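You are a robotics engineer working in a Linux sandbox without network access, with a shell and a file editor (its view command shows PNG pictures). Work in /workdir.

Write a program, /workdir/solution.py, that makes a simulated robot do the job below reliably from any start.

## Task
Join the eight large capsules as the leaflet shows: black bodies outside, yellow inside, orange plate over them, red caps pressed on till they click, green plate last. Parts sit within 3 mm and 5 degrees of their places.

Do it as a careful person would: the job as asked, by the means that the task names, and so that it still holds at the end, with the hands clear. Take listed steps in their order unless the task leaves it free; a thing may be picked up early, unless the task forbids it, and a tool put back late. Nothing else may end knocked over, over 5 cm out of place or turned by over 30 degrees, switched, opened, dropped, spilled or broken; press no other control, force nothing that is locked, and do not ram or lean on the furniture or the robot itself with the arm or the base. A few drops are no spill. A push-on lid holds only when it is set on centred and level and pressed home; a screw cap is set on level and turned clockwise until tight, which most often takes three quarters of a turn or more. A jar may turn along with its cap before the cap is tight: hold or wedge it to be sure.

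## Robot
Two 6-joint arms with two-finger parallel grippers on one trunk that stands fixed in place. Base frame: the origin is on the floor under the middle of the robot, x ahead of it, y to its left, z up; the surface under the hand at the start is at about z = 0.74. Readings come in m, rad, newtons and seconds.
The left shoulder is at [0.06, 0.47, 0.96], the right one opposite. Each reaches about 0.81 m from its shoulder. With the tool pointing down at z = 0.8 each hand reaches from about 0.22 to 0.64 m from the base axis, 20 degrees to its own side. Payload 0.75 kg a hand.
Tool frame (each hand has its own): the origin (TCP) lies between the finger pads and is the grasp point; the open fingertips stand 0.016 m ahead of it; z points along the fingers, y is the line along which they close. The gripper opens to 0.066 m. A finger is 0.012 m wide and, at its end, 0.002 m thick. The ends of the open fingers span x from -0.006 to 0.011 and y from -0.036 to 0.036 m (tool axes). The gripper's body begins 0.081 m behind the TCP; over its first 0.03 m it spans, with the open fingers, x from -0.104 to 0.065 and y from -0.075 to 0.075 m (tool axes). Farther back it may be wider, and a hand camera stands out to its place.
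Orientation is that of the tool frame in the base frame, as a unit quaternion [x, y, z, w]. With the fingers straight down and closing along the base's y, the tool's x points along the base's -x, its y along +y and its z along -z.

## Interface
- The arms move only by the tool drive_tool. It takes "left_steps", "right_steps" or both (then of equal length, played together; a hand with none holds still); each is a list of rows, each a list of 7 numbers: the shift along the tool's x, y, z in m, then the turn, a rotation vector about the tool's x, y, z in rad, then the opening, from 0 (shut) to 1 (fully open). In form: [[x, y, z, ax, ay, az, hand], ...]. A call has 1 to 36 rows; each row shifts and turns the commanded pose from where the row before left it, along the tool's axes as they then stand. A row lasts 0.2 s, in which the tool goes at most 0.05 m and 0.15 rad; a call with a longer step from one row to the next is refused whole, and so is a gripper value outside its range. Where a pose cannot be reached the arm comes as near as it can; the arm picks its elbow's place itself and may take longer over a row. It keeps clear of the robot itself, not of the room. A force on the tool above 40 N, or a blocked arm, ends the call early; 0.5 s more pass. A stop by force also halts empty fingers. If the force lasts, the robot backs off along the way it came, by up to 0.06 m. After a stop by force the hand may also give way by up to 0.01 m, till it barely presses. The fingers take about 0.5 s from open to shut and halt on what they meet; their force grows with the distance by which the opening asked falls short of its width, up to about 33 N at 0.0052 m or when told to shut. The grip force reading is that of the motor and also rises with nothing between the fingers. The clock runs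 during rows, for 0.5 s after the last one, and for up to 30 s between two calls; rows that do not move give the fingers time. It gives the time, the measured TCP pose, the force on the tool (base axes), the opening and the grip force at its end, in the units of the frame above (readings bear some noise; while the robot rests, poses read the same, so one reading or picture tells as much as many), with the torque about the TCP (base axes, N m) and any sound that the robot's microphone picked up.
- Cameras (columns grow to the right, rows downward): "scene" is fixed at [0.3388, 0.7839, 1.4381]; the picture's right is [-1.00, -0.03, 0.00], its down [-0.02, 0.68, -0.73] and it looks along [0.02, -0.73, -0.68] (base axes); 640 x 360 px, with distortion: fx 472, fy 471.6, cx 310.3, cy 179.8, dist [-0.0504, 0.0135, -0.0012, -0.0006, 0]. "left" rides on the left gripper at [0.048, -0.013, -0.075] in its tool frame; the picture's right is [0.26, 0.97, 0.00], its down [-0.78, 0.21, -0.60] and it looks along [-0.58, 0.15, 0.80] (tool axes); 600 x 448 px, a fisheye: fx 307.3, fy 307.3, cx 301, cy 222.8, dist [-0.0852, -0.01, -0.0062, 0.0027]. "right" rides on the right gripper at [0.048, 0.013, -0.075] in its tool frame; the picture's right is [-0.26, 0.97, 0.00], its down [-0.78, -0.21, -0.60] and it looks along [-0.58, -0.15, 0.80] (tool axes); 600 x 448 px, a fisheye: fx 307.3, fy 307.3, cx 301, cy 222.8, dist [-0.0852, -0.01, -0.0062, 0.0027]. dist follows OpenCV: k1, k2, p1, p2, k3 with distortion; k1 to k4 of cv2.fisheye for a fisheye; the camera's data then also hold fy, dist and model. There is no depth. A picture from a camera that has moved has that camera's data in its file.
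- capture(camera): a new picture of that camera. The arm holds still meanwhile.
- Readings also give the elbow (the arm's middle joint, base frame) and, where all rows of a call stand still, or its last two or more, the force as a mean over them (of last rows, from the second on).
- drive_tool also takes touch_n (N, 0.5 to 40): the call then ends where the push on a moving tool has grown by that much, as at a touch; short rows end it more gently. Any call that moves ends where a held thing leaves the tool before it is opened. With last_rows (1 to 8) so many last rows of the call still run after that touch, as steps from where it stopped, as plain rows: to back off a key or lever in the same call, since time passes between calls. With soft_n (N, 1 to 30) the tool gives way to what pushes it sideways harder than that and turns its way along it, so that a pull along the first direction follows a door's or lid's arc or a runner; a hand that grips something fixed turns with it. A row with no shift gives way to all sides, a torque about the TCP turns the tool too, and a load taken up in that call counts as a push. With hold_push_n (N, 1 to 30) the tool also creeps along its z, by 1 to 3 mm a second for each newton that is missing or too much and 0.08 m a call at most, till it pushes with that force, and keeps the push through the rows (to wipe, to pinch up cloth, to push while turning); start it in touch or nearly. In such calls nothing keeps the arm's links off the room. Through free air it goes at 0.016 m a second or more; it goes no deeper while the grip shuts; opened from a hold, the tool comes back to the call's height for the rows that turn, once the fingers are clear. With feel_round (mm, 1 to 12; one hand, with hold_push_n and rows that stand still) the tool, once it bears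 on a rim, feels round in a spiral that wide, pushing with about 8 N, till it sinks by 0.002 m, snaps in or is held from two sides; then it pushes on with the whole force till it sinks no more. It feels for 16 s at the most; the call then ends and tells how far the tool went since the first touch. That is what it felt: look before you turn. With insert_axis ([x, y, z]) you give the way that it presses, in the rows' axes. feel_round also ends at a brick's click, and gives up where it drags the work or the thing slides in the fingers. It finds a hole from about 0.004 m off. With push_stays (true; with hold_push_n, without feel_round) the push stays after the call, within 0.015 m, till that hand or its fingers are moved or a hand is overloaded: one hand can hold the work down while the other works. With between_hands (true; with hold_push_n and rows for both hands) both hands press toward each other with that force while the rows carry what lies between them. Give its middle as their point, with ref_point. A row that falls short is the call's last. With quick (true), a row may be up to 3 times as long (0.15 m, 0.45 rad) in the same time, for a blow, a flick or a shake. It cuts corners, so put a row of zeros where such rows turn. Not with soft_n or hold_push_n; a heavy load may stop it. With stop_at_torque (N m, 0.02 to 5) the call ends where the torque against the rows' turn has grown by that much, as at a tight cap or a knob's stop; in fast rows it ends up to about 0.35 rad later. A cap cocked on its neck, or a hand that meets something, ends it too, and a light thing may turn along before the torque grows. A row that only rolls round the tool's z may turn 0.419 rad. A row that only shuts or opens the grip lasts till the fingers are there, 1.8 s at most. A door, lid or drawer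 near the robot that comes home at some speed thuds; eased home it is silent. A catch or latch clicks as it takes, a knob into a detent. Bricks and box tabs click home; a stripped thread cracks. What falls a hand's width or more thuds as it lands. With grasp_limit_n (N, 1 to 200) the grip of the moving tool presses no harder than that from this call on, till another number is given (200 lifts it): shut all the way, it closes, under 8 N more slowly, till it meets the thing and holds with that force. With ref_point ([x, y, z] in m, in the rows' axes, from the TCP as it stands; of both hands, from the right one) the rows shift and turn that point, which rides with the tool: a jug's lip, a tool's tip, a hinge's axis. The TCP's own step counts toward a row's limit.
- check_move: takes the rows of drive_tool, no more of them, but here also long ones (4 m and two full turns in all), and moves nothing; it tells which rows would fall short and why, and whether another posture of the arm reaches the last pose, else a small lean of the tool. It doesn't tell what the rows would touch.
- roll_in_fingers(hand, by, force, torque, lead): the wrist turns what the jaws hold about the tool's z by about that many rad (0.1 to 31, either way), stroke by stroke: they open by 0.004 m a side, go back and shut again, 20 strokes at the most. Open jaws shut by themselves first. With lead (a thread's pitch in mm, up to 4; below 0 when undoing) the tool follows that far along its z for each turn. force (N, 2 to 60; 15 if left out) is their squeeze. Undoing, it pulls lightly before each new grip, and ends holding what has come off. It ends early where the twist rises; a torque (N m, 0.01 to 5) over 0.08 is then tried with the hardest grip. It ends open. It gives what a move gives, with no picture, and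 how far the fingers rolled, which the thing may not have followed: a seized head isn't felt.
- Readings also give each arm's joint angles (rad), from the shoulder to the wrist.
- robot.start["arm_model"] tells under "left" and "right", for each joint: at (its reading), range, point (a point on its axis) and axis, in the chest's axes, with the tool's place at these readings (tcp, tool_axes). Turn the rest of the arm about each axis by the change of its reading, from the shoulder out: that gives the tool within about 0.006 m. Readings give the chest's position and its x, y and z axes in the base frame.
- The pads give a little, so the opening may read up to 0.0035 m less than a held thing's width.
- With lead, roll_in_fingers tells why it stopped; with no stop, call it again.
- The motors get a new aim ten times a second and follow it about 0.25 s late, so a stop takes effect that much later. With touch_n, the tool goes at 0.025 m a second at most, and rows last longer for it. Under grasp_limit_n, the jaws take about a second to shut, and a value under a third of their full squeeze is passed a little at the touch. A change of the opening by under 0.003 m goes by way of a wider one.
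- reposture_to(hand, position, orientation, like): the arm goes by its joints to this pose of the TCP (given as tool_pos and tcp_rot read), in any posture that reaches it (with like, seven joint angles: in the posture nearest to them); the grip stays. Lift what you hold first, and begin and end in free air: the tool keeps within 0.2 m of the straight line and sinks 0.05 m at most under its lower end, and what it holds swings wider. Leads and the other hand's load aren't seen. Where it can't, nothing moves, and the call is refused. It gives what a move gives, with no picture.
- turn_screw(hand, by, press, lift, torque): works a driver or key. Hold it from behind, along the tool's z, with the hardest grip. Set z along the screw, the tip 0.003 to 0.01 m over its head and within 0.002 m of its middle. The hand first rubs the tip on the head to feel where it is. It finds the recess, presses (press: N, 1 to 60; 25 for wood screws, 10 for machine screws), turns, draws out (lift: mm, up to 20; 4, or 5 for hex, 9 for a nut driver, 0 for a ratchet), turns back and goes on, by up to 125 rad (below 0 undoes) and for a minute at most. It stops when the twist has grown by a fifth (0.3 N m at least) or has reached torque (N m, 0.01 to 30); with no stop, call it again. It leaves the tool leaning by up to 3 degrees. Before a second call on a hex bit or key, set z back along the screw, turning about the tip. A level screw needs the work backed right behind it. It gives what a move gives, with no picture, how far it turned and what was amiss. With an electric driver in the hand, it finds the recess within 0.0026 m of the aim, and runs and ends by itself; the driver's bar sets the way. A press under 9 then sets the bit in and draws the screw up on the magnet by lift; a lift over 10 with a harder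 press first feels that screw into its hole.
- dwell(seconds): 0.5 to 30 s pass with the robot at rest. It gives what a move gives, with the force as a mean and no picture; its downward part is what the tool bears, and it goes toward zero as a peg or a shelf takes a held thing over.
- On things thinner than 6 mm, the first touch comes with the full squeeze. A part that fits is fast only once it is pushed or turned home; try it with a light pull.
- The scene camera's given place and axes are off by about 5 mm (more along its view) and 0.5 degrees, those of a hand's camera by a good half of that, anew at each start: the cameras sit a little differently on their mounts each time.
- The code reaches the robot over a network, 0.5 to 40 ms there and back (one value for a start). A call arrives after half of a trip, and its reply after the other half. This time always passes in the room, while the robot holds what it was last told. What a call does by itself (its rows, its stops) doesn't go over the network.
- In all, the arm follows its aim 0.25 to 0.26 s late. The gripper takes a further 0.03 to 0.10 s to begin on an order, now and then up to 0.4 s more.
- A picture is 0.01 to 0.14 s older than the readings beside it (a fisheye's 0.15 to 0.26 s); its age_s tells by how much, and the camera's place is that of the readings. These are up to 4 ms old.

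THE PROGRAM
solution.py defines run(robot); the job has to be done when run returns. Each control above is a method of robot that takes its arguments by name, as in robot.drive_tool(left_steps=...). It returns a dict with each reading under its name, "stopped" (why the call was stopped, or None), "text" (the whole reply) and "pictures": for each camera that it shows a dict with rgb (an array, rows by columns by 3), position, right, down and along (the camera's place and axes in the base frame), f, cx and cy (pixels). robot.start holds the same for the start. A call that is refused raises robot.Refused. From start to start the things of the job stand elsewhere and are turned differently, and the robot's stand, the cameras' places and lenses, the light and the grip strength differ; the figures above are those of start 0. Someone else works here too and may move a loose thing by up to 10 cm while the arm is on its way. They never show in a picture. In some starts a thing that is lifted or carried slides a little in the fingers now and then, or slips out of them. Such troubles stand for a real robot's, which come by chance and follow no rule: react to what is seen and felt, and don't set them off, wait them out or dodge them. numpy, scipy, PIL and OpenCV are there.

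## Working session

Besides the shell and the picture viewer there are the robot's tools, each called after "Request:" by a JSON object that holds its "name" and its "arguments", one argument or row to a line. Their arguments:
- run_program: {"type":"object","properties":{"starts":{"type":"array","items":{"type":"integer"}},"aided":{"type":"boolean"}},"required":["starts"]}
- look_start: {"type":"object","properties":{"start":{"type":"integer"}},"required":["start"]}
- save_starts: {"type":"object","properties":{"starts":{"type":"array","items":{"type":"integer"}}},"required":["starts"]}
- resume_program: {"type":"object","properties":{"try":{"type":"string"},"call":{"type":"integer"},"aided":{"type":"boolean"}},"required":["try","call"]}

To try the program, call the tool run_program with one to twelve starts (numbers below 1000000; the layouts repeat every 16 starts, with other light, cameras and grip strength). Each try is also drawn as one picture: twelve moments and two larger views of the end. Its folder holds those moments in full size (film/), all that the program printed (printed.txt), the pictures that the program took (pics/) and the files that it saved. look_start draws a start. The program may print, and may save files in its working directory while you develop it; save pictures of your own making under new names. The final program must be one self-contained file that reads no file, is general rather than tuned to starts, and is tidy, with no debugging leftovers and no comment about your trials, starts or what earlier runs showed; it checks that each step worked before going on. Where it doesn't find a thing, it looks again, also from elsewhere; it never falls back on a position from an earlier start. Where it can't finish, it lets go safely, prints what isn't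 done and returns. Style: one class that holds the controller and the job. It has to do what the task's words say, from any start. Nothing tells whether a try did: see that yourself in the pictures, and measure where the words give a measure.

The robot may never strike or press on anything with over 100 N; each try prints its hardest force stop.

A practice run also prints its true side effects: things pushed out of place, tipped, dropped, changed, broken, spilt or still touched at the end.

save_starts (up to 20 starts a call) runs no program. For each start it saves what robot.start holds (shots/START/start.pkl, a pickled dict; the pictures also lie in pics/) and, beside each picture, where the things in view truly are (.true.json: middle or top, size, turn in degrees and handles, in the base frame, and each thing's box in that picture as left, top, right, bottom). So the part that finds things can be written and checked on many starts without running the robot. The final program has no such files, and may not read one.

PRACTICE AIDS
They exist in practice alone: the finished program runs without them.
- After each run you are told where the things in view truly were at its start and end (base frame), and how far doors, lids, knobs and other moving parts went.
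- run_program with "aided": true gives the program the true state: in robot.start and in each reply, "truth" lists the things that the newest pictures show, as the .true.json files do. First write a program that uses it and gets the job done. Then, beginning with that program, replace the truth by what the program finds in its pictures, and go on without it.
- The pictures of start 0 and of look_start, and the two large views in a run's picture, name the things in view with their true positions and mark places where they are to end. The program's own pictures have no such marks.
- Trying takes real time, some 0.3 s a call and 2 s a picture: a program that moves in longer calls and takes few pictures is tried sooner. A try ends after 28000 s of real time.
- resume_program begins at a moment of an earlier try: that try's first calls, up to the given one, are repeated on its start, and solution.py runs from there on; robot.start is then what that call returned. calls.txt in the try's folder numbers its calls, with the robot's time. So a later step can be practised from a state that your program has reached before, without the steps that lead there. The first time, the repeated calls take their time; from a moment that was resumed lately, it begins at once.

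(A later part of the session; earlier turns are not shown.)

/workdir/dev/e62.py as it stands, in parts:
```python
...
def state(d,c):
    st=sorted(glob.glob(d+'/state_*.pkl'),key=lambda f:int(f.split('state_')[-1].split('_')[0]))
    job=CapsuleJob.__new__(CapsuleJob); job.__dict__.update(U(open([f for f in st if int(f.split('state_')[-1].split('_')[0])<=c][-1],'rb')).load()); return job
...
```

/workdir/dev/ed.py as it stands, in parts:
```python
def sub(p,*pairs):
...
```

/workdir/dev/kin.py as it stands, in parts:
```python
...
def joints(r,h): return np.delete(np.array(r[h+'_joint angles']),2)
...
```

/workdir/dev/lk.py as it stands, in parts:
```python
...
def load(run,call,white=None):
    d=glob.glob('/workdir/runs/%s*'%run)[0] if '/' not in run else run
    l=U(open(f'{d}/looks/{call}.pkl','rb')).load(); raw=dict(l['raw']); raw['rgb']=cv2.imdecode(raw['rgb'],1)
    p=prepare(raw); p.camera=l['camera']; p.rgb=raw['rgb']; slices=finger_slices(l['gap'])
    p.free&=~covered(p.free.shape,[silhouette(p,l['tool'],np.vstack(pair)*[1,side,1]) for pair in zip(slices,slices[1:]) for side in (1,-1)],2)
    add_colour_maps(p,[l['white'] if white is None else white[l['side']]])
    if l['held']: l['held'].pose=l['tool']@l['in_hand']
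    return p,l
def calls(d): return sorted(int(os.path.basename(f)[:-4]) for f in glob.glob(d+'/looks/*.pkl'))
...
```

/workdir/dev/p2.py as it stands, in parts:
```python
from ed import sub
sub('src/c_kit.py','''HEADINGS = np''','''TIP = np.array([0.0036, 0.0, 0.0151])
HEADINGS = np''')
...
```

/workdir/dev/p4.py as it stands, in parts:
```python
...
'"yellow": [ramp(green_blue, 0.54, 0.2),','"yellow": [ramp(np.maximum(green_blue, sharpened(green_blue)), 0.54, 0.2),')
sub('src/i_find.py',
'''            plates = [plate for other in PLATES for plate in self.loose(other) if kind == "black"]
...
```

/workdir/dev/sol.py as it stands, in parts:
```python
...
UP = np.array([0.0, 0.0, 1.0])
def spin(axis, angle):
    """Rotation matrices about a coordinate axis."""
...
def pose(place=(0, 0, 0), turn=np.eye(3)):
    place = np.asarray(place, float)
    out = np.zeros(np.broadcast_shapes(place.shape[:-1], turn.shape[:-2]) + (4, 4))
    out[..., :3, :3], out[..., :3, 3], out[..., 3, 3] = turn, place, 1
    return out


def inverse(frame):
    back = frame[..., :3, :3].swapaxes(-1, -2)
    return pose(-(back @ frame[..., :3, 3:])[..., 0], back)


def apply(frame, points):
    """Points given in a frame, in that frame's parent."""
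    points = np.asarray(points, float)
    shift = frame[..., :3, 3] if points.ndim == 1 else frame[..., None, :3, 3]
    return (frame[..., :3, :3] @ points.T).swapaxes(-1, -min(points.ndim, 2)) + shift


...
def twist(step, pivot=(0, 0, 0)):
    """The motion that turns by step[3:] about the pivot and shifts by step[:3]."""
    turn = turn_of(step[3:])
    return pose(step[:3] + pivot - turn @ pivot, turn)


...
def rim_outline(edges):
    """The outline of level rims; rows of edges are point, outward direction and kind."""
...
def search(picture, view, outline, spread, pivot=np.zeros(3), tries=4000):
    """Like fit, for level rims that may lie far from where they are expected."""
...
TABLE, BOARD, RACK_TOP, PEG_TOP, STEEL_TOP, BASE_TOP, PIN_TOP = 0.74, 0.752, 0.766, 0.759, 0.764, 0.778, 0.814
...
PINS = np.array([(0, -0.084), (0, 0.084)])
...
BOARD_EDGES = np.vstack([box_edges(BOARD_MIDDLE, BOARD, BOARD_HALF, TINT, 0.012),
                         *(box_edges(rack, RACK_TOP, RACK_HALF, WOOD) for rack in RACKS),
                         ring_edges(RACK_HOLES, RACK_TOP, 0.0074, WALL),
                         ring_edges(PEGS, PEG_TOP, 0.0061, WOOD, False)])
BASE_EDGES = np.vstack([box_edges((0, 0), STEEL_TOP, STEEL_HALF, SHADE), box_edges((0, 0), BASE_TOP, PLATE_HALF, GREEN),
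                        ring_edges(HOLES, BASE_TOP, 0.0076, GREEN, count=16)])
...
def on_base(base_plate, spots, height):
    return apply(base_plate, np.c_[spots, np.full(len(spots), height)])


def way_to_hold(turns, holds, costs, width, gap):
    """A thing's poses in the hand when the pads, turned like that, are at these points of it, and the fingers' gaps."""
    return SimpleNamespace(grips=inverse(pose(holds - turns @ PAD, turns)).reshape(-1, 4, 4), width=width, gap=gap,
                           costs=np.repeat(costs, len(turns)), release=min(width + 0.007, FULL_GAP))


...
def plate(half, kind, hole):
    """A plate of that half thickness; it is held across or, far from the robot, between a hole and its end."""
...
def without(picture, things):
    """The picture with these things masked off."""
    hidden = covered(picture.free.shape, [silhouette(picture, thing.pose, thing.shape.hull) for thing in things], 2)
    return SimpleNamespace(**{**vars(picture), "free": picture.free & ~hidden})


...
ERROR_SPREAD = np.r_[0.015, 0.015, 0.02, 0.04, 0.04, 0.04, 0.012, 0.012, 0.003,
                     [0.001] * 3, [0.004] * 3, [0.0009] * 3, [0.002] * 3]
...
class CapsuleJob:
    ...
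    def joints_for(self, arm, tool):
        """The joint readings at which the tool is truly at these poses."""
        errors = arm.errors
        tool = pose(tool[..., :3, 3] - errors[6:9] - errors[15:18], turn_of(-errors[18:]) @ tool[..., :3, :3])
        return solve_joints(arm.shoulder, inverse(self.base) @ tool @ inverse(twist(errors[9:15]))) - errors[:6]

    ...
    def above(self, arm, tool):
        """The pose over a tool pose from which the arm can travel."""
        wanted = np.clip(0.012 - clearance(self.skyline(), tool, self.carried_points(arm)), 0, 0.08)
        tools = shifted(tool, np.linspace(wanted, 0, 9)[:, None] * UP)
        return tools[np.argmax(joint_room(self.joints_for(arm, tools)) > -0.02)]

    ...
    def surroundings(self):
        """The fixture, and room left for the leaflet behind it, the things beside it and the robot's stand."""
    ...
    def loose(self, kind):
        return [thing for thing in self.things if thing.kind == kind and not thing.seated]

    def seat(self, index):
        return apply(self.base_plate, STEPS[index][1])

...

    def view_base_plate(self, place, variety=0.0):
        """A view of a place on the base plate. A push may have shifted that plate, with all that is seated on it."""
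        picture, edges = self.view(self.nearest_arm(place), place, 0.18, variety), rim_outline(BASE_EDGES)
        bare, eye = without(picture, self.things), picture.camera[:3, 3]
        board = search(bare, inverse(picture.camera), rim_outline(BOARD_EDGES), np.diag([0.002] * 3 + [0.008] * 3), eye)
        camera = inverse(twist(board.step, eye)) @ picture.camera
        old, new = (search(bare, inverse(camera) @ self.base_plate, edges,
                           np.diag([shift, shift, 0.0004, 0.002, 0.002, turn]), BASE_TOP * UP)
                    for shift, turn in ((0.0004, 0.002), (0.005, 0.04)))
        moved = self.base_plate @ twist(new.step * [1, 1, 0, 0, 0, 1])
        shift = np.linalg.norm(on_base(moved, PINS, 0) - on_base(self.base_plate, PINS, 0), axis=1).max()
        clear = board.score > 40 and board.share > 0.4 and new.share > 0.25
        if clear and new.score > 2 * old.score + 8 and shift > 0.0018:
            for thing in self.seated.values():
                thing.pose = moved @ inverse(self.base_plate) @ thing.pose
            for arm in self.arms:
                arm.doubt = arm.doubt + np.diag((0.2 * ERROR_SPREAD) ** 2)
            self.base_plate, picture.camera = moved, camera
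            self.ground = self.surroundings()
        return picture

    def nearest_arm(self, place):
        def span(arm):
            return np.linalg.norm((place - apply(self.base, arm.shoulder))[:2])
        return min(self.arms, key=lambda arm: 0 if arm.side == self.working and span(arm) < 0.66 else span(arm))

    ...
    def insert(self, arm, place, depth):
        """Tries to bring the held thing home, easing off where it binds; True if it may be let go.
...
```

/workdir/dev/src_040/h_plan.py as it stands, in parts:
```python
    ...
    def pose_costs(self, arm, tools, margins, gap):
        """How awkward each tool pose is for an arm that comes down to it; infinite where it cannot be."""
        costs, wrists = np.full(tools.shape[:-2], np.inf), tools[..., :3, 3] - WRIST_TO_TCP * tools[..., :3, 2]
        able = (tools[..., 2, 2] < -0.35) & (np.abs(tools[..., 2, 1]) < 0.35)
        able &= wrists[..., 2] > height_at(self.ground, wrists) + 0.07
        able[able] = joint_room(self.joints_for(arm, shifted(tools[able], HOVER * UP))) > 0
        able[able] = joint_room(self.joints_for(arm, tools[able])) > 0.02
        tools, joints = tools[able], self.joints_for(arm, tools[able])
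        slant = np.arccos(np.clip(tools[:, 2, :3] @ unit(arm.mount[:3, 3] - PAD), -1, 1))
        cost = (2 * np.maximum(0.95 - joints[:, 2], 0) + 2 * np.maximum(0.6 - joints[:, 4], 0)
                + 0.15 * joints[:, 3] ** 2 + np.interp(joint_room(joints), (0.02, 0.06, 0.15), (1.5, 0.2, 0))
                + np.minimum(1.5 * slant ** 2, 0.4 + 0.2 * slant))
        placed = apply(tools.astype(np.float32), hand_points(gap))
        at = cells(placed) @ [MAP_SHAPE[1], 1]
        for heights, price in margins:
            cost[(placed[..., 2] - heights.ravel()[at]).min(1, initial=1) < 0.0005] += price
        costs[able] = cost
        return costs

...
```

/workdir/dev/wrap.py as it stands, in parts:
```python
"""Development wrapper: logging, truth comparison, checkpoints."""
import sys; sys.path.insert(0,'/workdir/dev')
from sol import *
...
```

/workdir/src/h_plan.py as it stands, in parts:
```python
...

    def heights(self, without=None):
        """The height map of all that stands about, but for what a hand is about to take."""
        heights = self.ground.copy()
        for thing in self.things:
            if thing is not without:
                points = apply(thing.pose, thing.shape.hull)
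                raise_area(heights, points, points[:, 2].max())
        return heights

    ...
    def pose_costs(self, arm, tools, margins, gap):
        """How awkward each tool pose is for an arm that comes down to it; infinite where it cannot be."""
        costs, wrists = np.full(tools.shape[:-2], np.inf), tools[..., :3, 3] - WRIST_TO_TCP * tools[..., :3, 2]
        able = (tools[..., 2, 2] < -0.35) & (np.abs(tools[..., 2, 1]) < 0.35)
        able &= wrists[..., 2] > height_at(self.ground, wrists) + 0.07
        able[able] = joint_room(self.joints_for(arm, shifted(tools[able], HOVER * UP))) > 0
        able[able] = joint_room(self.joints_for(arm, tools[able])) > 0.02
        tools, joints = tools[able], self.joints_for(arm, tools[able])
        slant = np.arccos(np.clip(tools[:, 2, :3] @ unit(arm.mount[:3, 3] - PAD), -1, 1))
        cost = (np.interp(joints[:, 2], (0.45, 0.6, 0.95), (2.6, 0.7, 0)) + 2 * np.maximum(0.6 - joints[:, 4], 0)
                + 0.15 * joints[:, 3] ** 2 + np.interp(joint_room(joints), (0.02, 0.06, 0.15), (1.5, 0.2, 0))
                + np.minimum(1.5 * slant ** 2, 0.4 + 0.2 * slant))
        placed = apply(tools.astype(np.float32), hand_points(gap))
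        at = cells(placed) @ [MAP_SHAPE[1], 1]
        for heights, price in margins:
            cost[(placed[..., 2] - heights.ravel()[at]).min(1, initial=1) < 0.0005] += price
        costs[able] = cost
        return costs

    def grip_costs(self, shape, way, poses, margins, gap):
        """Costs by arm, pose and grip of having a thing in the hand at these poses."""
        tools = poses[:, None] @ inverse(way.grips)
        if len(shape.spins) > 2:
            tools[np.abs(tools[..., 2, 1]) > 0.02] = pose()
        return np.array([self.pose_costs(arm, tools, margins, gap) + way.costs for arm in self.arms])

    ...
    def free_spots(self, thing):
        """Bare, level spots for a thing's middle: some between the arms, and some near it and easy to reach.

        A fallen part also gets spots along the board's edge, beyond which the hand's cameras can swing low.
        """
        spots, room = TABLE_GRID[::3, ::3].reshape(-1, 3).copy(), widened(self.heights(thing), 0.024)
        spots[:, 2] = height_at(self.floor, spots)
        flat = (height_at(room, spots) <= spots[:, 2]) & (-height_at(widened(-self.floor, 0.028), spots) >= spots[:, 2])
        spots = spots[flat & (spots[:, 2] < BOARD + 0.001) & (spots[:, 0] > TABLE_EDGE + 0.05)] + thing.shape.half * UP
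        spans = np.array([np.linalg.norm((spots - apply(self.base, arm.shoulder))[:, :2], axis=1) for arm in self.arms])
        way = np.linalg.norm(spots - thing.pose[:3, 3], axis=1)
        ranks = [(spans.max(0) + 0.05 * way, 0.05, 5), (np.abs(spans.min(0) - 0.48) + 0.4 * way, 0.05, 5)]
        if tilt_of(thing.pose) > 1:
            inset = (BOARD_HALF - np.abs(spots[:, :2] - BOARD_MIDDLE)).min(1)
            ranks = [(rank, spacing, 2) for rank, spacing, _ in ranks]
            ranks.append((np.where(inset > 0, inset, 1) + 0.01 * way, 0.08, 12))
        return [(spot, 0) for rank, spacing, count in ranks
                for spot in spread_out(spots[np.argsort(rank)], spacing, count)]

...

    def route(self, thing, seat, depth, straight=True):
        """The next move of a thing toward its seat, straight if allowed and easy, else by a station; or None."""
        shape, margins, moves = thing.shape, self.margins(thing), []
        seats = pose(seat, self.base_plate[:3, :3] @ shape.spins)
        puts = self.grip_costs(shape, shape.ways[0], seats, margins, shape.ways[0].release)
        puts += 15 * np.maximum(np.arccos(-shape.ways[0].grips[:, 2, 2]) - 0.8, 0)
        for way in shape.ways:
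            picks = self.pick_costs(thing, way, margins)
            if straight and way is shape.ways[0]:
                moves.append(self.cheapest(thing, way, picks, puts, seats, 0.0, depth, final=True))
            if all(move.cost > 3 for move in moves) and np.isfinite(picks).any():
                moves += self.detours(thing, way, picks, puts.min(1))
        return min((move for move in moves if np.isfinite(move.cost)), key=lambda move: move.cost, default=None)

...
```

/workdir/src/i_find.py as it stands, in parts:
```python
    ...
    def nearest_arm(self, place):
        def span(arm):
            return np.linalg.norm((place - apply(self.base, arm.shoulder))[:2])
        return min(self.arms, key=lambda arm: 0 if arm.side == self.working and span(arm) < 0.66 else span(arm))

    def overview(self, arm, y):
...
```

```bash
cd /workdir; cat > /tmp/fix4.py <<'EOF'
import sys; sys.path.insert(0,'/workdir/dev')
from ed import sub
sub('src/h_plan.py', ('    def route(self','        for way in shape.ways:'), '''    def route(self, thing, seat, depth, straight=True):
        """The next move of a thing toward its seat, straight if allowed and easy, else by a station; or None.

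        A shoulder near its limit cannot take a body straight down into its hole.
        """
        shape, usual, margins, moves = thing.shape, thing.shape.ways[0], self.margins(thing), []
        seats = pose(seat, self.base_plate[:3, :3] @ shape.spins)
        puts = self.grip_costs(shape, usual, seats, margins, usual.release)
        puts += 15 * np.maximum(np.arccos(-usual.grips[:, 2, 2]) - 0.8, 0)
        if shape is BODY:
            shoulders = np.array([self.joints_for(arm, seats[:, None] @ inverse(usual.grips)) for arm in self.arms])
            puts += 100 * np.fmax(shoulders[..., 1] - 1.15, 0)
''', "if straight and way is shape.ways[0]:", "if straight and way is usual:")
sub('src/h_plan.py', '''            shoulders = np.array([self.joints_for(arm, seats[:, None] @ inverse(usual.grips)) for arm in self.arms])
            puts += 100 * np.fmax(shoulders[..., 1] - 1.15, 0)
''', '''            joints = np.array([self.joints_for(arm, seats[:, None] @ inverse(usual.grips)) for arm in self.arms])
            puts += 100 * np.fmax(joints[..., 1] - 1.15, 0)
''')
EOF
python /tmp/fix4.py; cd dev; cat > e67.py <<'EOF'
# re-plan the first move of each step with the present code and compare with the log
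from e62 import *
def one(d):
    out=[]; L=[l for l in open(d+'/dev.log') if re.match(r'\s*\d+ ',l)]
    for i,l in enumerate(L):
        w=l.split()
        if w[2]!='STEP': continue
        k=int(w[3]); nxt=L[i+1:i+4]
        if len(nxt)<2 or ' inspect' not in nxt[0] or ' route' not in nxt[1]: continue
        job=state(d,int(w[0])); job.__dict__.setdefault('base_plate',pose()); kind,seat,depth=STEPS[k]
        if kind in PLATES: continue
        at=np.array(eval(nxt[0].split()[3]))/1e3; c=min([c for c in calls(d) if c>int(nxt[1].split()[0])] or [0])
        if not c: continue
        lk=U(open(f'{d}/looks/{c}.pkl','rb')).load(); job.things=lk['things']
        if not job.loose(kind): continue
        th=min(job.loose(kind),key=lambda t:np.linalg.norm(t.pose[:3,3]-at))
        job.working=[x for x in [lk['side']]][0]
        m=job.route(th,seat,depth); old=' '.join(nxt[1].split()[3:])
        if m is None: new='None'
        else:
            tool=m.start@inverse(m.grip); new='%s cost %.1f %s pitch %d'%(m.arm.side,m.cost,'final' if m.final else 'via '+mm(m.places[0][:3,3]),np.degrees(np.arcsin(-tool[2,0])))
        out.append((d[-11:],int(d.split('start')[-1])%16,k,old,new))
    return out
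if __name__=='__main__':
    with Pool(2) as P_: R=sum(P_.map(one,sorted(glob.glob('/workdir/runs/038*')+glob.glob('/workdir/runs/04[01]*'))),[])
    print(len(R))
    for r in R:
        a,b=r[3].split(),r[4].split()
        if len(b)<4 or len(a)<4 or a[0]!=b[0] or a[3]!=b[3] or abs(float(a[2])-float(b[2]))>0.7: print(*r,sep=' | ')
EOF
timeout 550 python e67.py
```

```text
344
38_start119 | 7 | 16 | route | None
38_start121 | 9 | 6 | left cost 2.9 final pitch 45 | left cost 1.8 via (-110.0,160.0,769.0) pitch -25
38_start126 | 14 | 4 | right cost 6.8 final pitch 50 | right cost 10.2 via (-14.0,-54.0,781.0) pitch 54
38_start126 | 14 | 16 | route | None
38_start142 | 14 | 16 | route | None
40_start217 | 9 | 6 | left cost 2.9 final pitch 45 | left cost 1.8 via (-110.0,160.0,769.0) pitch -25
40_start222 | 14 | 4 | right cost 6.8 final pitch 50 | right cost 10.4 via (-14.0,-54.0,781.0) pitch 54
40_start237 | 13 | 16 | route | None
40_start238 | 14 | 4 | route | None
40_start238 | 14 | 4 | left cost 3.2 final pitch -45 | left cost 4.6 via (-14.0,-54.0,781.0) pitch -35
40_start238 | 14 | 4 | left cost 3.1 final pitch -45 | left cost 4.6 via (-14.0,-54.0,781.0) pitch -35
40_start238 | 14 | 4 | right cost 10.3 final pitch 54 | right cost 10.1 via (-14.0,-54.0,781.0) pitch 54
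40_start238 | 14 | 4 | left cost 3.1 final pitch -45 | left cost 4.6 via (-14.0,-54.0,781.0) pitch -35
40_start238 | 14 | 4 | left cost 3.2 final pitch -45 | left cost 4.6 via (-14.0,-54.0,781.0) pitch -35
40_start238 | 14 | 4 | left cost 3.5 final pitch -45 | left cost 4.6 via (-14.0,-54.0,781.0) pitch -35
40_start238 | 14 | 4 | left cost 3.0 final pitch -45 | left cost 4.6 via (-14.0,-54.0,781.0) pitch -35
40_start238 | 14 | 4 | left cost 3.1 final pitch -45 | left cost 4.6 via (-14.0,-54.0,781.0) pitch -35
40_start238 | 14 | 4 | left cost 3.1 final pitch -45 | left cost 4.6 via (-14.0,-54.0,781.0) pitch -35
40_start238 | 14 | 4 | left cost 3.0 final pitch -45 | left cost 4.6 via (-14.0,-54.0,781.0) pitch 35
41_start238 | 14 | 4 | left cost 3.1 final pitch -45 | left cost 4.6 via (-14.0,-54.0,781.0) pitch -35
41_start238 | 14 | 4 | left cost 3.2 final pitch -45 | left cost 4.6 via (-14.0,-54.0,781.0) pitch -35
41_start238 | 14 | 6 | right cost 6.6 final pitch 50 | right cost 7.6 final pitch 54
```

```bash
cd /workdir; cat > /tmp/fix5.py <<'EOF'
import sys; sys.path.insert(0,'/workdir/dev')
from ed import sub
sub('src/h_plan.py', "np.interp(joints[:, 2], (0.45, 0.6, 0.95), (2.6, 0.7, 0)) +", "2 * np.maximum(0.95 - joints[:, 2], 0) +")
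EOF
python /tmp/fix5.py; cd dev; timeout 550 python e67.py | uniq; for r in 038_start126 040_start222 038_start142 036_start94 037_start110; do echo $r; sed -n '/STEP 4/,/STEP 5/p' ../runs/$r/dev.log | grep "route\|lower\|SETB" | cut -c1-200; done
```

```text
344
38_start119 | 7 | 16 | route | None
38_start121 | 9 | 6 | left cost 2.9 final pitch 45 | left cost 1.8 via (-110.0,160.0,769.0) pitch -25
38_start126 | 14 | 4 | right cost 6.8 final pitch 50 | right cost 10.2 via (-14.0,-54.0,781.0) pitch 54
38_start126 | 14 | 16 | route | None
38_start142 | 14 | 16 | route | None
40_start217 | 9 | 6 | left cost 2.9 final pitch 45 | left cost 1.8 via (-110.0,160.0,769.0) pitch -25
40_start222 | 14 | 4 | right cost 6.8 final pitch 50 | right cost 10.4 via (-14.0,-54.0,781.0) pitch 54
40_start237 | 13 | 16 | route | None
40_start238 | 14 | 4 | route | None
40_start238 | 14 | 4 | left cost 3.2 final pitch -45 | left cost 4.6 via (-14.0,-54.0,781.0) pitch -35
40_start238 | 14 | 4 | left cost 3.1 final pitch -45 | left cost 4.6 via (-14.0,-54.0,781.0) pitch -35
40_start238 | 14 | 4 | right cost 10.3 final pitch 54 | right cost 10.1 via (-14.0,-54.0,781.0) pitch 54
40_start238 | 14 | 4 | left cost 3.1 final pitch -45 | left cost 4.6 via (-14.0,-54.0,781.0) pitch -35
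40_start238 | 14 | 4 | left cost 3.2 final pitch -45 | left cost 4.6 via (-14.0,-54.0,781.0) pitch -35
40_start238 | 14 | 4 | left cost 3.5 final pitch -45 | left cost 4.6 via (-14.0,-54.0,781.0) pitch -35
40_start238 | 14 | 4 | left cost 3.0 final pitch -45 | left cost 4.6 via (-14.0,-54.0,781.0) pitch -35
40_start238 | 14 | 4 | left cost 3.1 final pitch -45 | left cost 4.6 via (-14.0,-54.0,781.0) pitch -35
40_start238 | 14 | 4 | left cost 3.0 final pitch -45 | left cost 4.6 via (-14.0,-54.0,781.0) pitch 35
41_start238 | 14 | 4 | left cost 3.1 final pitch -45 | left cost 4.6 via (-14.0,-54.0,781.0) pitch -35
41_start238 | 14 | 4 | left cost 3.2 final pitch -45 | left cost 4.6 via (-14.0,-54.0,781.0) pitch -35
41_start238 | 14 | 6 | right cost 6.6 final pitch 50 | right cost 7.6 final pitch 54
038_start126
 168   295   route right cost 6.8 final pitch 50
 191   330   lower left 0.6  (1.0,0.8,19.3)-1 (2.1,0.2,17.8)1 (1.3,-0.4,12.1)2 (0.7,-0.6,8.3)4 (0.4,-0.1,2.8)3 (0.3,-0.4,0.6)4
040_start222
 178   305   route right cost 6.8 final pitch 50
 204   344   lower left 0.4  (1.4,1.0,19.7)-0 (2.0,0.5,17.2)1 (1.1,0.4,12.3)2 (0.7,0.4,8.8)2 (1.0,0.8,8.0)5 (0.9,0.9,7.2)8 P2[11, 8, 0] (-1.0,-0.5,2.6)-0 (-0.6,1.0,0.4)3
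038_start142
 187   334   route right cost 6.6 final pitch 50
 211   369   lower left -0.4  (1.3,1.2,19.6)0 (1.2,0.6,16.0)2 (1.4,0.2,13.7)4 (-0.3,-0.7,7.4)3 (0.4,0.1,3.0)3 (0.4,0.1,-0.4)4
036_start94
 162   283   route right cost 6.8 final pitch 50
 186   319   lower left 3.8  (1.4,0.6,19.5)-2 (1.2,-0.2,15.3)2 (0.5,-1.1,10.8)3 (1.2,0.2,10.2)3 (0.0,0.7,5.2)4 (0.2,0.5,3.8)5
037_start110
 177   300   route right cost 10.4 final pitch 54
 206   342   lower left 1.8  (2.7,1.8,23.0)-1 (2.0,1.5,19.4)3 (1.4,0.9,15.7)2 (1.0,0.8,13.4)3 (-0.8,-0.3,7.5)3 (0.2,-0.7,1.8)4
```

```bash
cd /workdir; cat > /tmp/fix6.py <<'EOF'
import sys; sys.path.insert(0,'/workdir/dev')
from ed import sub
sub('src/h_plan.py', '''            joints = np.array([self.joints_for(arm, seats[:, None] @ inverse(usual.grips)) for arm in self.arms])
            puts += 100 * np.fmax(joints[..., 1] - 1.15, 0)
''', '''            puts += [[[300 * max(self.span(arm, seat) - 0.723, 0)]] for arm in self.arms]
''', "A shoulder near its limit cannot take a body straight down into its hole.", "At the very end of its reach, an arm cannot take a body straight down into its hole.",
"        spans = np.array([np.linalg.norm((spots - apply(self.base, arm.shoulder))[:, :2], axis=1) for arm in self.arms])\n",
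"        spans = np.array([self.span(arm, spots) for arm in self.arms])\n",
"    def heights(self, without=None):", '''    def span(self, arm, places):
        """How far places are from an arm's shoulder, seen from above."""
        return np.linalg.norm((places - apply(self.base, arm.shoulder))[..., :2], axis=-1)

    def heights(self, without=None):''')
sub('src/i_find.py', '''        def span(arm):
            return np.linalg.norm((place - apply(self.base, arm.shoulder))[:2])
        return min(self.arms, key=lambda arm: 0 if arm.side == self.working and span(arm) < 0.66 else span(arm))
''', '''        def remoteness(arm):
            return 0 if arm.side == self.working and self.span(arm, place) < 0.66 else self.span(arm, place)
        return min(self.arms, key=remoteness)
''')
EOF
python /tmp/fix6.py; cd dev; timeout 550 python e67.py | uniq; cd ..; python dev/build.py; cat > solution.py <<'EOF'
import sys; sys.path.insert(0,'/workdir/dev'); import wrap
def run(robot): wrap.run(robot,{312:6,718:10}.get(round(robot.start['time']),99))
EOF
```

```text
344
38_start119 | 7 | 16 | route | None
38_start126 | 14 | 4 | right cost 6.8 final pitch 50 | right cost 10.2 via (-14.0,-54.0,781.0) pitch 54
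38_start126 | 14 | 16 | route | None
38_start142 | 14 | 6 | left cost 0.9 final pitch -45 | left cost 1.6 final pitch -45
38_start142 | 14 | 16 | route | None
40_start222 | 14 | 4 | right cost 6.8 final pitch 50 | right cost 10.4 via (-14.0,-54.0,781.0) pitch 54
40_start237 | 13 | 16 | route | None
40_start238 | 14 | 4 | route | None
40_start238 | 14 | 4 | left cost 3.2 final pitch -45 | left cost 4.6 via (-14.0,-54.0,781.0) pitch -35
40_start238 | 14 | 4 | left cost 3.1 final pitch -45 | left cost 4.6 via (-14.0,-54.0,781.0) pitch -35
40_start238 | 14 | 4 | right cost 10.3 final pitch 54 | right cost 10.1 via (-14.0,-54.0,781.0) pitch 54
40_start238 | 14 | 4 | left cost 3.1 final pitch -45 | left cost 4.6 via (-14.0,-54.0,781.0) pitch -35
40_start238 | 14 | 4 | left cost 3.2 final pitch -45 | left cost 4.6 via (-14.0,-54.0,781.0) pitch -35
40_start238 | 14 | 4 | left cost 3.5 final pitch -45 | left cost 4.6 via (-14.0,-54.0,781.0) pitch -35
40_start238 | 14 | 4 | left cost 3.0 final pitch -45 | left cost 4.6 via (-14.0,-54.0,781.0) pitch -35
40_start238 | 14 | 4 | left cost 3.1 final pitch -45 | left cost 4.6 via (-14.0,-54.0,781.0) pitch -35
40_start238 | 14 | 4 | left cost 3.0 final pitch -45 | left cost 4.6 via (-14.0,-54.0,781.0) pitch 35
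41_start238 | 14 | 4 | left cost 3.1 final pitch -45 | left cost 4.6 via (-14.0,-54.0,781.0) pitch -35
41_start238 | 14 | 4 | left cost 3.2 final pitch -45 | left cost 4.6 via (-14.0,-54.0,781.0) pitch -35
41_start238 | 14 | 6 | right cost 6.6 final pitch 50 | right cost 7.6 final pitch 54
```

Request:
{"name": "resume_program", "arguments": {
  "try": "040_start238",
  "call": 179,
  "aided": true
}}

```text
start 238: the program ran to its end; ended at 538 s after 143 calls; force stops 0; side effects: none; picture: runs/042_start238/film.png
truly, at the start (base frame, m): large charcoal capsule body middle [0.42, 0.225, 0.769], turned -6.0 degrees; large turmeric capsule body middle [0.677, 0.223, 0.769], turned -146.0 degrees; large turmeric capsule body middle [0.618, 0.172, 0.769], turned -42.0 degrees; large charcoal capsule body middle [0.673, -0.051, 0.769], turned 77.0 degrees; large charcoal capsule body middle [0.382, 0.252, 0.769], turned 57.0 degrees; large turmeric capsule body middle [0.504, 0.218, 0.769], turned -100.0 degrees; large turmeric capsule body middle [0.358, -0.027, 0.757], turned 90.0 degrees; large charcoal capsule body middle [0.391, 0.295, 0.769], turned -84.0 degrees; large middle plate middle [0.445, 0.01, 0.767], turned -90.0 degrees; large capping plate middle [0.511, -0.398, 0.746], turned -7.0 degrees; large red cap middle [0.425, -0.263, 0.762], turned 143.0 degrees; large red cap middle [0.379, -0.323, 0.75], turned 156.0 degrees; large red cap middle [0.538, -0.282, 0.762], turned -137.0 degrees; large red cap middle [0.687, -0.124, 0.762], turned 162.0 degrees; large red cap middle [0.61, -0.256, 0.762], turned 141.0 degrees; large red cap middle [0.469, -0.138, 0.762], turned -127.0 degrees
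truly, at the end (base frame, m): large charcoal capsule body middle [0.584, -0.044, 0.781], turned -152.0 degrees; large turmeric capsule body middle [0.556, 0.028, 0.781], turned -161.0 degrees; large turmeric capsule body middle [0.584, -0.008, 0.781], turned 17.0 degrees; large charcoal capsule body middle [0.673, -0.051, 0.769], turned 77.0 degrees; large charcoal capsule body middle [0.584, 0.064, 0.781], turned -153.0 degrees; large turmeric capsule body middle [0.583, 0.029, 0.781], turned 125.0 degrees; large turmeric capsule body middle [0.556, -0.009, 0.781], turned -167.0 degrees; large charcoal capsule body middle [0.391, 0.295, 0.769], turned -84.0 degrees; large middle plate middle [0.445, 0.01, 0.767], turned -90.0 degrees; large capping plate middle [0.511, -0.398, 0.746], turned -7.0 degrees; large red cap middle [0.425, -0.263, 0.762], turned 143.0 degrees; large red cap middle [0.379, -0.323, 0.75], turned 156.0 degrees; large red cap middle [0.538, -0.282, 0.762], turned -137.0 degrees; large red cap middle [0.687, -0.124, 0.762], turned 162.0 degrees; large red cap middle [0.61, -0.256, 0.762], turned 141.0 degrees; large red cap middle [0.469, -0.138, 0.762], turned -127.0 degrees
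halted
```

Request:
{"name": "resume_program", "arguments": {
  "try": "040_start222",
  "call": 433,
  "aided": true
}}

```text
start 222: the program ran to its end; ended at 1784 s after 680 calls; force stops 1, the hardest at 40 N; side effects: none; picture: runs/043_start222/film.png
truly, at the start (base frame, m): large charcoal capsule body middle [0.42, 0.225, 0.769], turned -6.0 degrees; large turmeric capsule body middle [0.677, 0.223, 0.769], turned -146.0 degrees; large turmeric capsule body middle [0.618, 0.172, 0.769], turned -42.0 degrees; large charcoal capsule body middle [0.673, -0.051, 0.769], turned 77.0 degrees; large charcoal capsule body middle [0.382, 0.252, 0.769], turned 57.0 degrees; large turmeric capsule body middle [0.504, 0.218, 0.769], turned -100.0 degrees; large turmeric capsule body middle [0.358, -0.027, 0.757], turned 90.0 degrees; large charcoal capsule body middle [0.391, 0.295, 0.769], turned -84.0 degrees; large middle plate middle [0.445, 0.01, 0.767], turned -90.0 degrees; large capping plate middle [0.511, -0.398, 0.746], turned -7.0 degrees; large red cap middle [0.425, -0.263, 0.762], turned 143.0 degrees; large red cap middle [0.379, -0.323, 0.75], turned 156.0 degrees; large red cap middle [0.538, -0.282, 0.762], turned -137.0 degrees; large red cap middle [0.687, -0.124, 0.762], turned 162.0 degrees; large red cap middle [0.61, -0.256, 0.762], turned 141.0 degrees; large red cap middle [0.469, -0.138, 0.762], turned -127.0 degrees
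truly, at the end (base frame, m): large charcoal capsule body middle [0.589, 0.063, 0.781], turned 143.0 degrees; large turmeric capsule body middle [0.56, 0.027, 0.781], turned -163.0 degrees; large turmeric capsule body middle [0.587, -0.009, 0.781], turned 16.0 degrees; large charcoal capsule body middle [0.587, -0.045, 0.781], turned 114.0 degrees; large charcoal capsule body middle [0.559, -0.044, 0.781], turned -103.0 degrees; large turmeric capsule body middle [0.588, 0.026, 0.781], turned 135.0 degrees; large turmeric capsule body middle [0.56, -0.008, 0.781], turned -167.0 degrees; large charcoal capsule body middle [0.561, 0.064, 0.781], turned 118.0 degrees; large middle plate middle [0.574, 0.009, 0.781], turned -92.0 degrees; large capping plate middle [0.511, -0.398, 0.746], turned -7.0 degrees; large red cap middle [0.425, -0.263, 0.762], turned 143.0 degrees; large red cap middle [0.379, -0.323, 0.75], turned 156.0 degrees; large red cap middle [0.538, -0.282, 0.762], turned -137.0 degrees; large red cap middle [0.587, -0.045, 0.795], turned 124.0 degrees; large red cap middle [0.61, -0.257, 0.762], turned 141.0 degrees; large red cap middle [0.469, -0.138, 0.762], turned -127.0 degrees
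halted
```

```bash
cd /workdir; grep -v "settle\|confirm\|hold gap\|look sc" runs/042_start238/dev.log | cut -c1-170 | head -30; echo; grep -v "settle\|confirm\|hold gap\|look sc" runs/043_start222/dev.log | cut -c1-170 | head -110
```

```text
 179   312 STEP 4 black
 182   325   inspect (-150.1,215.2,769.0) lead 1.07 true-est(0.1,-0.2,0.0) tilt 0/0
 182   325   route left cost 4.6 via (-14.0,-54.0,781.0) pitch -35
 206   359   lower left 3.2  (0.5,-0.8,17.2)-0 (0.4,0.4,11.2)2 (0.6,0.2,10.2)3 (0.4,-0.2,8.4)2 (0.6,-0.3,3.1)4 (1.5,-0.3,3.2)3
 212   376   inspect (-14.0,-54.0,781.0) lead 1.00 true-est(1.0,0.0,0.0) tilt 0/0
 212   376   route right cost 0.7 final pitch -35
 238   428   lower left 13.6  (1.3,1.3,21.2)-1 (1.1,0.9,18.4)2 (1.0,0.8,15.7)3 (1.4,0.8,15.6)6 (2.0,-0.0,13.6)9
 254   447   lower left 15.9  (2.9,3.4,23.2)1 (2.3,2.4,16.3)4 (2.7,2.2,16.1)4 (3.4,2.1,15.9)8
 267   461   lower left 16.0  (2.0,1.8,22.2)-1 (1.7,2.3,19.4)3 (1.8,2.3,16.1)4 (2.4,2.4,16.1)4 (2.6,2.5,16.0)8
 285   482   lower left 3.5  (0.9,1.5,19.5)-2 (-0.1,0.6,15.7)1 (0.1,-0.1,13.3)2 (1.1,-1.7,9.6)2 (1.6,-0.6,5.7)2 (1.3,-0.8,3.5)4
 289   486   seated true-est(0.0,0.0,0.0) tilt 0/0
 289   486 STEP 5 black
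 292   498   inspect (-188.0,241.9,769.0) lead 1.58 true-est(-0.0,0.1,0.0) tilt 0/0
 292   498   route left cost 0.1 final pitch -29
 318   534   lower left 3.6  (0.2,-0.2,16.1)-3 (-0.7,-0.2,15.7)1 (-2.8,1.4,11.1)2 (-2.7,1.1,10.8)2 (0.2,-0.4,2.1)2 (1.0,-0.4,3.6)2
 322   538   seated true-est(0.0,0.0,0.0) tilt 0/0

 433   718 STEP 8 orange
 433   718   route left cost 2.7 final pitch -46
 448   752 SETBACK do_step the fingers did not take the orange part properly
 453   759 SHOVED (2.0,-0.2) -1.3 deg
 453   759 STEP 8 orange
 455   762   inspect (2.4,0.2,793.4) lead 0.00 true-est(0.6,-0.2,0.6) tilt 10/9
 455   762   route left cost 4.8 final pitch -50
 500   820   lower left 12.0  (0.2,0.0,38.9)-1 (1.2,1.1,36.5)3 (1.4,1.2,34.8)3 (1.5,1.1,33.2)4 (1.3,1.3,29.3)4 (2.0,-0.2,23.3)5 (2.0,0.1,18.3)4 (2.3,-0.1,16.1)5 (2.3,-0.2
 508   830   lower left 11.6  (1.8,0.3,13.6)0 (2.2,-0.0,13.5)-1 (2.1,-0.4,12.5)10 P2[10, -5, 0] (2.2,-0.2,12.0)0 P4[9, -6, 4] (2.1,-0.1,10.7)4 P7[9, -6, 11] (1.9,0.2,8.4)
 517   842   lower left 10.9  (1.2,0.3,15.6)-1 (1.6,0.2,15.0)4 (1.9,-0.1,13.1)7 P2[-2, 0, 0] (1.9,0.3,12.6)0 P4[3, -1, 8] (2.2,0.1,10.3)8 (2.0,-0.0,11.6)7 P7[-1, -1, 13] 
 521   846   is_seated False sc 7 sh 0.04 true-est(1.0,0.2,13.0) tilt 7/0
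 523   849   is_seated False sc 6 sh 0.05 true-est(1.0,0.2,13.0) tilt 7/0
 525   855   is_seated False sc 13 sh 0.09 true-est(1.0,0.2,13.0) tilt 7/0
 527   862   is_seated False sc 10 sh 0.07 true-est(1.0,0.2,13.0) tilt 7/0
 529   868   is_seated False sc 13 sh 0.09 true-est(1.0,0.2,13.0) tilt 7/0
 529   868 SETBACK do_step the orange part is not in its seat
 532   875 STEP 8 orange
 532   875   route left cost 3.4 final pitch -51
 566   919   lower left 11.7  (1.5,-0.5,41.7)-1 (1.4,-0.8,39.8)2 (0.3,-0.4,34.3)3 (0.1,-0.1,30.3)2 (1.1,-0.7,26.7)1 (1.2,-0.7,24.4)3 (1.2,-0.5,22.3)5 (1.4,-0.8,21.9)8 P2[
 573   928   lower left 10.4  (0.0,-0.1,15.5)2 (1.0,-0.2,14.6)-3 (1.2,-0.4,12.8)5 (1.2,-0.3,12.5)7 P2[7, -3, -1] (1.4,-0.2,12.5)-1 P4[10, -6, 6] (1.5,-0.1,11.5)6 P7[11, -
 580   937   lower left 11.0  (0.3,-0.1,15.4)-2 (0.9,-0.1,17.1)4 (1.2,-0.5,14.1)7 (1.3,-0.5,13.5)10 P2[14, -9, -3] (1.1,-0.1,13.3)-3 P4[8, -5, 6] (1.4,-0.2,12.4)6 P7[4, -
 584   941   is_seated False sc 7 sh 0.05 true-est(1.0,0.2,14.0) tilt 7/0
 586   945   is_seated False sc 9 sh 0.07 true-est(1.0,0.2,14.0) tilt 7/0
 588   948   is_seated False sc 8 sh 0.06 true-est(1.0,0.2,14.0) tilt 7/0
 590   951   is_seated False sc 10 sh 0.08 true-est(1.0,0.2,14.0) tilt 7/0
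 592   957   is_seated False sc 14 sh 0.10 true-est(1.0,0.2,14.0) tilt 7/0
 592   957 SETBACK do_step the orange part is not in its seat
 595   965 STEP 8 orange
 598   977   inspect (2.4,0.4,793.6) lead 0.00 true-est(0.6,-0.4,1.4) tilt 7/6
 598   977   route left cost 6.2 via (-125.0,0.0,767.0) pitch -46
 623  1020   lower left 3.8  (2.2,-0.7,4.2)-0 (0.1,-0.3,3.6)5 (3.3,-1.9,3.8)4
 628  1028   is_seated False sc 0.29 true-est(-0.2,0.5,0.0) tilt 0/0
 632  1034   inspect (-121.7,-2.7,770.2) lead 0.00 true-est(-0.3,1.7,-3.2) tilt 0/1
 632  1034   route left cost 2.8 final pitch -40
 659  1070   lower left 32.1  (1.0,-0.5,40.3)-3 (-0.0,0.2,37.5)0 (0.0,0.6,34.2)-1 (-0.1,0.5,32.6)2 (-0.1,0.8,32.1)2
 674  1087   lower left 35.0  (0.8,0.1,39.9)-3 (-0.2,0.9,35.3)-0 (-0.2,1.0,35.2)0 (0.0,0.9,35.0)2
 689  1104   lower left 40.5  (3.1,-1.0,40.7)0 (2.6,-1.2,40.5)3 (2.6,-1.2,40.5)6
 718  1140   lower left 11.6  (2.4,-0.6,45.0)-2 (1.9,-0.7,42.0)2 (0.2,-0.2,37.4)2 (0.5,-0.5,36.2)3 (1.1,0.4,29.2)2 (1.1,-0.2,23.1)-3 (1.5,-0.0,22.6)-2 (1.9,-0.8,21.4)5 (1
 726  1150   lower left 11.8  (1.6,-0.4,12.2)0 (2.0,-0.5,12.6)4 (2.2,-0.6,12.1)8 P2[16, -11, -2] (1.6,-0.2,12.8)-2 P4[14, -10, 1] (1.2,-0.0,12.3)1 P7[11, -10, 7] (1.5,0.1
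 735  1162   lower left 11.6  (1.2,-0.0,14.4)-2 (0.6,-0.0,15.6)2 (1.7,-0.3,13.4)4 (2.0,-0.5,12.6)7 P2[15, -9, -1] (1.9,-0.2,12.7)-1 P4[13, -9, -1] (1.4,-0.3,12.3)-1 P7[10
 739  1166   is_seated False sc 9 sh 0.06 true-est(1.0,0.2,14.0) tilt 6/0
 741  1169   is_seated False sc 9 sh 0.07 true-est(1.0,0.2,14.0) tilt 6/0
 744  1180   is_seated False sc 8 sh 0.06 true-est(1.0,0.2,14.0) tilt 6/0
 746  1183   is_seated False sc 7 sh 0.06 true-est(1.0,0.2,14.0) tilt 6/0
 748  1186   is_seated False sc 5 sh 0.04 true-est(1.0,0.2,14.0) tilt 6/0
 748  1186 SETBACK do_step the orange part is not in its seat
 751  1190 STEP 8 orange
 751  1190 SEARCH orange
 788  1288   found ['(2.3,-1.6,797.0)']
 788  1288   route left cost 3.8 final pitch -51
 838  1359   lower left 9.9  (3.0,-0.9,48.3)1 (2.9,-0.5,41.0)2 (2.6,-0.9,37.5)3 (1.3,-0.9,34.2)4 (1.4,-0.9,34.2)4 (1.6,-0.9,33.7)5 (0.3,0.4,23.2)2 (0.8,-0.0,20.3)-3 (0.4,
 846  1370   lower left 9.8  (0.4,-0.4,10.9)-1 (0.5,-0.6,11.4)3 (0.9,-0.7,11.0)10 P2[-3, 0, 1] (1.0,-0.4,10.4)1 P4[-4, 2, 10] (0.9,-0.5,9.3)10 P7[0, -3, 12] (1.0,-0.1,7.5
 854  1380   lower left 9.9  (0.3,-0.2,12.1)-1 (0.8,-0.4,12.1)-2 (1.1,-0.7,11.3)7 P2[7, -4, 0] (1.0,-0.3,11.1)-0 P4[8, -4, 9] (1.0,-0.4,9.9)9 P7[-3, -1, 13] (1.0,-0.2,8.2
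 858  1384   is_seated False sc 6 sh 0.04 true-est(1.0,0.2,13.0) tilt 7/0
 860  1387   is_seated False sc 7 sh 0.06 true-est(1.0,0.2,13.0) tilt 7/0
 863  1398   is_seated False sc 10 sh 0.08 true-est(1.0,0.2,13.0) tilt 7/0
 865  1404   is_seated False sc 9 sh 0.05 true-est(1.0,0.2,13.0) tilt 7/0
 867  1406 SHOVED (6.7,0.9) 0.5 deg
 867  1406   is_seated False sc 4 sh 0.03 true-est(-3.7,-0.9,13.0) tilt 7/0
 867  1406 SETBACK do_step the orange part is not in its seat
 870  1414 STEP 8 orange
 872  1416   inspect (3.1,-0.5,793.9) lead 0.00 true-est(-0.1,0.5,0.1) tilt 7/6
 872  1416   route left cost 3.3 final pitch -51
 901  1454   lower left 35.0  (2.2,-1.5,43.9)-0 (0.2,-0.0,36.8)0 (0.2,0.0,36.8)2 (0.3,-0.6,36.2)3 (-0.3,-0.9,35.0)7
 915  1470   lower left 34.4  (1.8,-0.6,42.5)-2 (1.6,-0.4,40.3)0 (-0.1,0.2,37.0)1 (-0.5,-0.1,36.2)1 (-0.8,0.0,34.4)4
 929  1486   lower left 37.2  (0.6,-0.7,41.3)-2 (1.8,-0.8,41.3)1 (1.4,-0.4,37.4)1 (2.2,-0.9,37.2)4
 939  1496   lower left 32.0  (1.1,-0.1,40.5)-2 (-0.8,0.5,37.0)2 (0.0,-0.3,36.0)2 (-0.1,-0.2,32.3)4 (0.1,-1.1,32.0)6
 950  1508   lower left 36.9  (0.9,-1.2,40.3)-2 (0.7,-1.2,37.5)1 (0.8,-2.4,36.9)4 (2.3,-4.1,36.9)4
 971  1532   lower left 12.8  (0.7,-0.1,39.1)-1 (-0.1,-0.4,33.7)3 (-0.1,-0.2,33.3)3 (-0.2,0.3,31.8)3 (-0.7,-0.1,31.2)7 P2[-4, 0, 4] (-1.3,0.4,29.6)4 (-1.0,-0.2,29.2)7 (-0
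   #976 ['stopped in row 3 (left hand): the force on the tool passed its limit at 40 N (the readings are from after the stop); the commanded pose is now the measured one'
 976  1538 SETBACK do_step the left arm was stopped: stopped in row 3 (left hand): the force on the tool passed its limit at 40 N (the readings are from after the stop); 
 986  1552   lower left 3.5  (-0.6,-0.5,3.9)0 (2.5,-1.8,3.5)7
 991  1560 STEP 8 orange
 993  1562   is_seated False sc 0.94 true-est(-3.8,-2.0,0.0) tilt 0/0
 993  1562   is_seated False sc 0.85 true-est(-2.5,-3.0,0.0) tilt 0/0
 993  1562   is_seated False sc 1.03 true-est(-2.8,-0.8,0.0) tilt 0/0
 993  1562   is_seated False sc 1.19 true-est(-2.5,-1.8,0.0) tilt 0/0
 993  1562   is_seated False sc 0.45 true-est(-5.1,-2.0,0.0) tilt 0/0
 993  1562   is_seated False sc 0.39 true-est(-1.2,-2.0,0.0) tilt 0/0
 993  1562   is_seated False sc 0.30 true-est(-5.1,0.2,0.0) tilt 12/0
 993  1562   is_seated False sc 0.90 true-est(-1.2,-0.8,0.0) tilt 0/0
 995  1565 SHOVED (3.4,-0.5) -1.5 deg
 995  1565   is_seated False sc 0.90 true-est(-0.0,1.1,0.0) tilt 12/0
 997  1571   is_seated False sc -0.41 true-est(-0.0,-0.2,0.0) tilt 0/0
 997  1571   is_seated False sc 0.08 true-est(-0.0,1.1,0.0) tilt 12/0
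1000  1584   is_seated False sc 0.97 true-est(-0.0,1.1,0.0) tilt 12/0
1000  1584 SETBACK do_step a part is not in its seat
1000  1584 SETBACK rise the right arm does not reach there
1000  1584 SETBACK rise the right arm does not reach there
1003  1598 STEP 6 black
1006  1610   is_seated False sc 1.08 true-est(-0.0,1.1,0.0) tilt 12/0
1008  1613   is_seated False sc 1.17 true-est(-0.0,1.1,0.0) tilt 12/0
1010  1619   is_seated False sc 0.99 true-est(-0.0,1.1,0.0) tilt 12/0
1012  1625   is_seated False sc 1.03 true-est(-0.0,1.1,0.0) tilt 12/0
1012  1625   STRAIGHTEN (0.0,3.6,0.0)
1025  1644   seated true-est(3.0,0.0,0.0) tilt 0/0
1025  1644 STEP 8 orange
1029  1663   is_seated False sc 0.07 true-est(0.2,-0.2,0.0) tilt 0/0
1033  1669   inspect (-121.7,-2.7,767.2) lead 0.00 true-est(0.7,-0.3,-0.2) tilt 0/1
1033  1669   route left cost 3.1 final pitch -40
1071  1718   lower left 1.8  (2.3,-1.1,44.4)1 (-0.7,-0.0,35.9)2 (-0.6,-0.4,37.9)-2 (-0.7,0.1,29.8)2 (-0.3,-0.3,24.9)-3 (-0.1,-0.2,23.2)-1 (-0.7,1.0,13.8)-2 (-0.7,1.1,15.4
1075  1722   is_seated False sc 17 sh 0.12 true-est(0.6,-0.5,0.0) tilt 0/0
1077  1725   is_seated False sc 9 sh 0.07 true-est(0.6,-0.5,0.0) tilt 0/0
1079  1728   is_seated True sc 13 sh 0.11 true-est(0.6,-0.5,0.0) tilt 0/0
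1079  1728   seated true-est(4.0,-1.0,0.0) tilt 0/0
1079  1728 STEP 9 red
1082  1741   inspect (118.8,-134.3,762.2) lead 0.25 true-est(-1.8,-0.7,-0.2) tilt 0/0
1082  1741   route right cost 4.8 final pitch 45
1109  1780   lower left -0.1 click (0.9,1.2,15.6)-1 (-0.2,-0.4,8.5)2 (-0.9,0.1,2.3)-5 (-0.4,0.5,2.1)1 (0.3,0.3,1.4)4 (2.1,1.3,1.1)3 (1.2,-0.1,-0.1)6
1113  1784   seated true-est(3.0,-1.0,0.5) tilt 0/0
```

```bash
cd /workdir; cat > /tmp/fix7.py <<'EOF'
import sys; sys.path.insert(0,'/workdir/dev')
from ed import sub
sub('src/i_find.py', ('    def view_base_plate(self','    def nearest_arm'), '''    def base_plate_shift(self, picture):
        """The twist by which a picture clearly shows the base plate to have been pushed over the board, or None."""
        bare, eye, edges = without(picture, self.things), picture.camera[:3, 3], rim_outline(BASE_EDGES)
        board = search(bare, inverse(picture.camera), rim_outline(BOARD_EDGES), np.diag([0.002] * 3 + [0.008] * 3), eye)
        view = inverse(picture.camera) @ twist(board.step, eye) @ self.base_plate
        old, new = (search(bare, view, edges, np.diag([shift, shift, 0.0004, 0.002, 0.002, turn]), BASE_TOP * UP)
                    for shift, turn in ((0.0004, 0.002), (0.005, 0.04)))
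        step, clear = new.step * [1, 1, 0, 0, 0, 1], board.score > 40 and board.share > 0.4 and new.share > 0.25
        return step if clear and new.score > 2 * old.score + 8 and pin_travel(step) > 0.0018 else None

    def view_base_plate(self, place, variety=0.0):
        """A view of a place on the base plate. If two views agree that this plate has shifted, its seats go along."""
        arm = self.nearest_arm(place)
        picture = self.view(arm, place, 0.18, variety)
        first = self.base_plate_shift(picture)
        if first is not None:
            picture = self.view(arm, BASE_TOP * UP, 0.21, 0.5)
            second = self.base_plate_shift(picture)
            if second is not None and pin_travel(first - second) < 0.002:
                moved = self.base_plate @ twist((first + second) / 2)
                for thing in self.seated.values():
                    thing.pose = moved @ inverse(self.base_plate) @ thing.pose
                arm.doubt, self.base_plate = arm.doubt + np.diag((0.2 * ERROR_SPREAD) ** 2), moved
                self.ground = self.surroundings()
        return picture

''')
sub('src/c_kit.py', '''def way_to_hold(''', '''def pin_travel(step):
    """How far a level twist of the base plate takes its pins."""
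    return np.linalg.norm(on_base(twist(step), PINS, 0)[:, :2] - PINS, axis=1).max()


def way_to_hold(''')
EOF
python /tmp/fix7.py; python dev/build.py; python dev/unused.py; awk 'length>120' dev/sol.py; cd dev; cat > e68.py <<'EOF'
from e62 import *
for d,cs,base in (('/workdir/runs/043_start222',(453,521,523,525,527,529,532,584,586,588,590,592,595,739,741,744,746,748,751,858,860,863,865,867,870),pose((.002,-.0002,0),spin(2,np.radians(-1.3)))),('/workdir/runs/040_start238',(373,375,377,380,397,401),pose())):
    job=state(d,600); job.base_plate=base
    for c in cs:
        if c not in calls(d): continue
        p,l=load(d,c); job.things=l['things']; s=job.base_plate_shift(p)
        print(c,None if s is None else (mm(s[:2]),round(float(np.degrees(s[5])),1),round(float(pin_travel(s)*1e3),1)),end='; ')
    print()
# dry run of the whole branch with stored views
d='/workdir/runs/040_start238'; job=state(d,423); job.base_plate=pose(); it=iter((397,401))
def view(arm,*a):
    p,l=load(d,next(it)); job.things=l['things']; return p
job.view=view; job.view_base_plate(job.seat(4)); print(mm(job.base_plate[:3,3]),np.degrees(job.base_plate[1,0]),mm(job.seat(4)))
EOF
python e68.py
```

```text
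once: ['__init__', 'borderMode', 'borderType', 'fx', 'indexing', 'initial', 'invalid', 'nan', 'returnPoints', 'return_inverse']
press_down {'seat'}
undefined: {'re', 'trouble', 'SimpleNamespace', 'cv2', 'np', 'Rotation'}
self? set()
long []
453 None; 521 None; 523 None; 525 None; 527 None; 529 None; 532 None; 584 None; 586 None; 588 None; 590 None; 592 None; 595 None; 739 None; 741 None; 744 None; 746 None; 748 None; 751 None; 858 None; 860 None; 863 None; 865 None; 867 ('(4.6,1.2)', 1.8, 7.4); 870 ('(2.3,-0.5)', 0.8, 3.5); 
373 ('(-2.6,0.9)', -1.2, 4.5); 375 ('(-2.6,1.0)', -1.2, 4.5); 377 ('(-2.6,0.8)', -1.2, 4.5); 380 ('(-2.9,0.6)', -1.2, 4.7); 397 ('(-2.6,0.7)', -1.2, 4.3); 401 ('(-2.5,0.3)', -1.0, 4.0); 
(-2.5,0.5,0.0) -1.1049595449242657 (10.4,-53.7,781.0)
```

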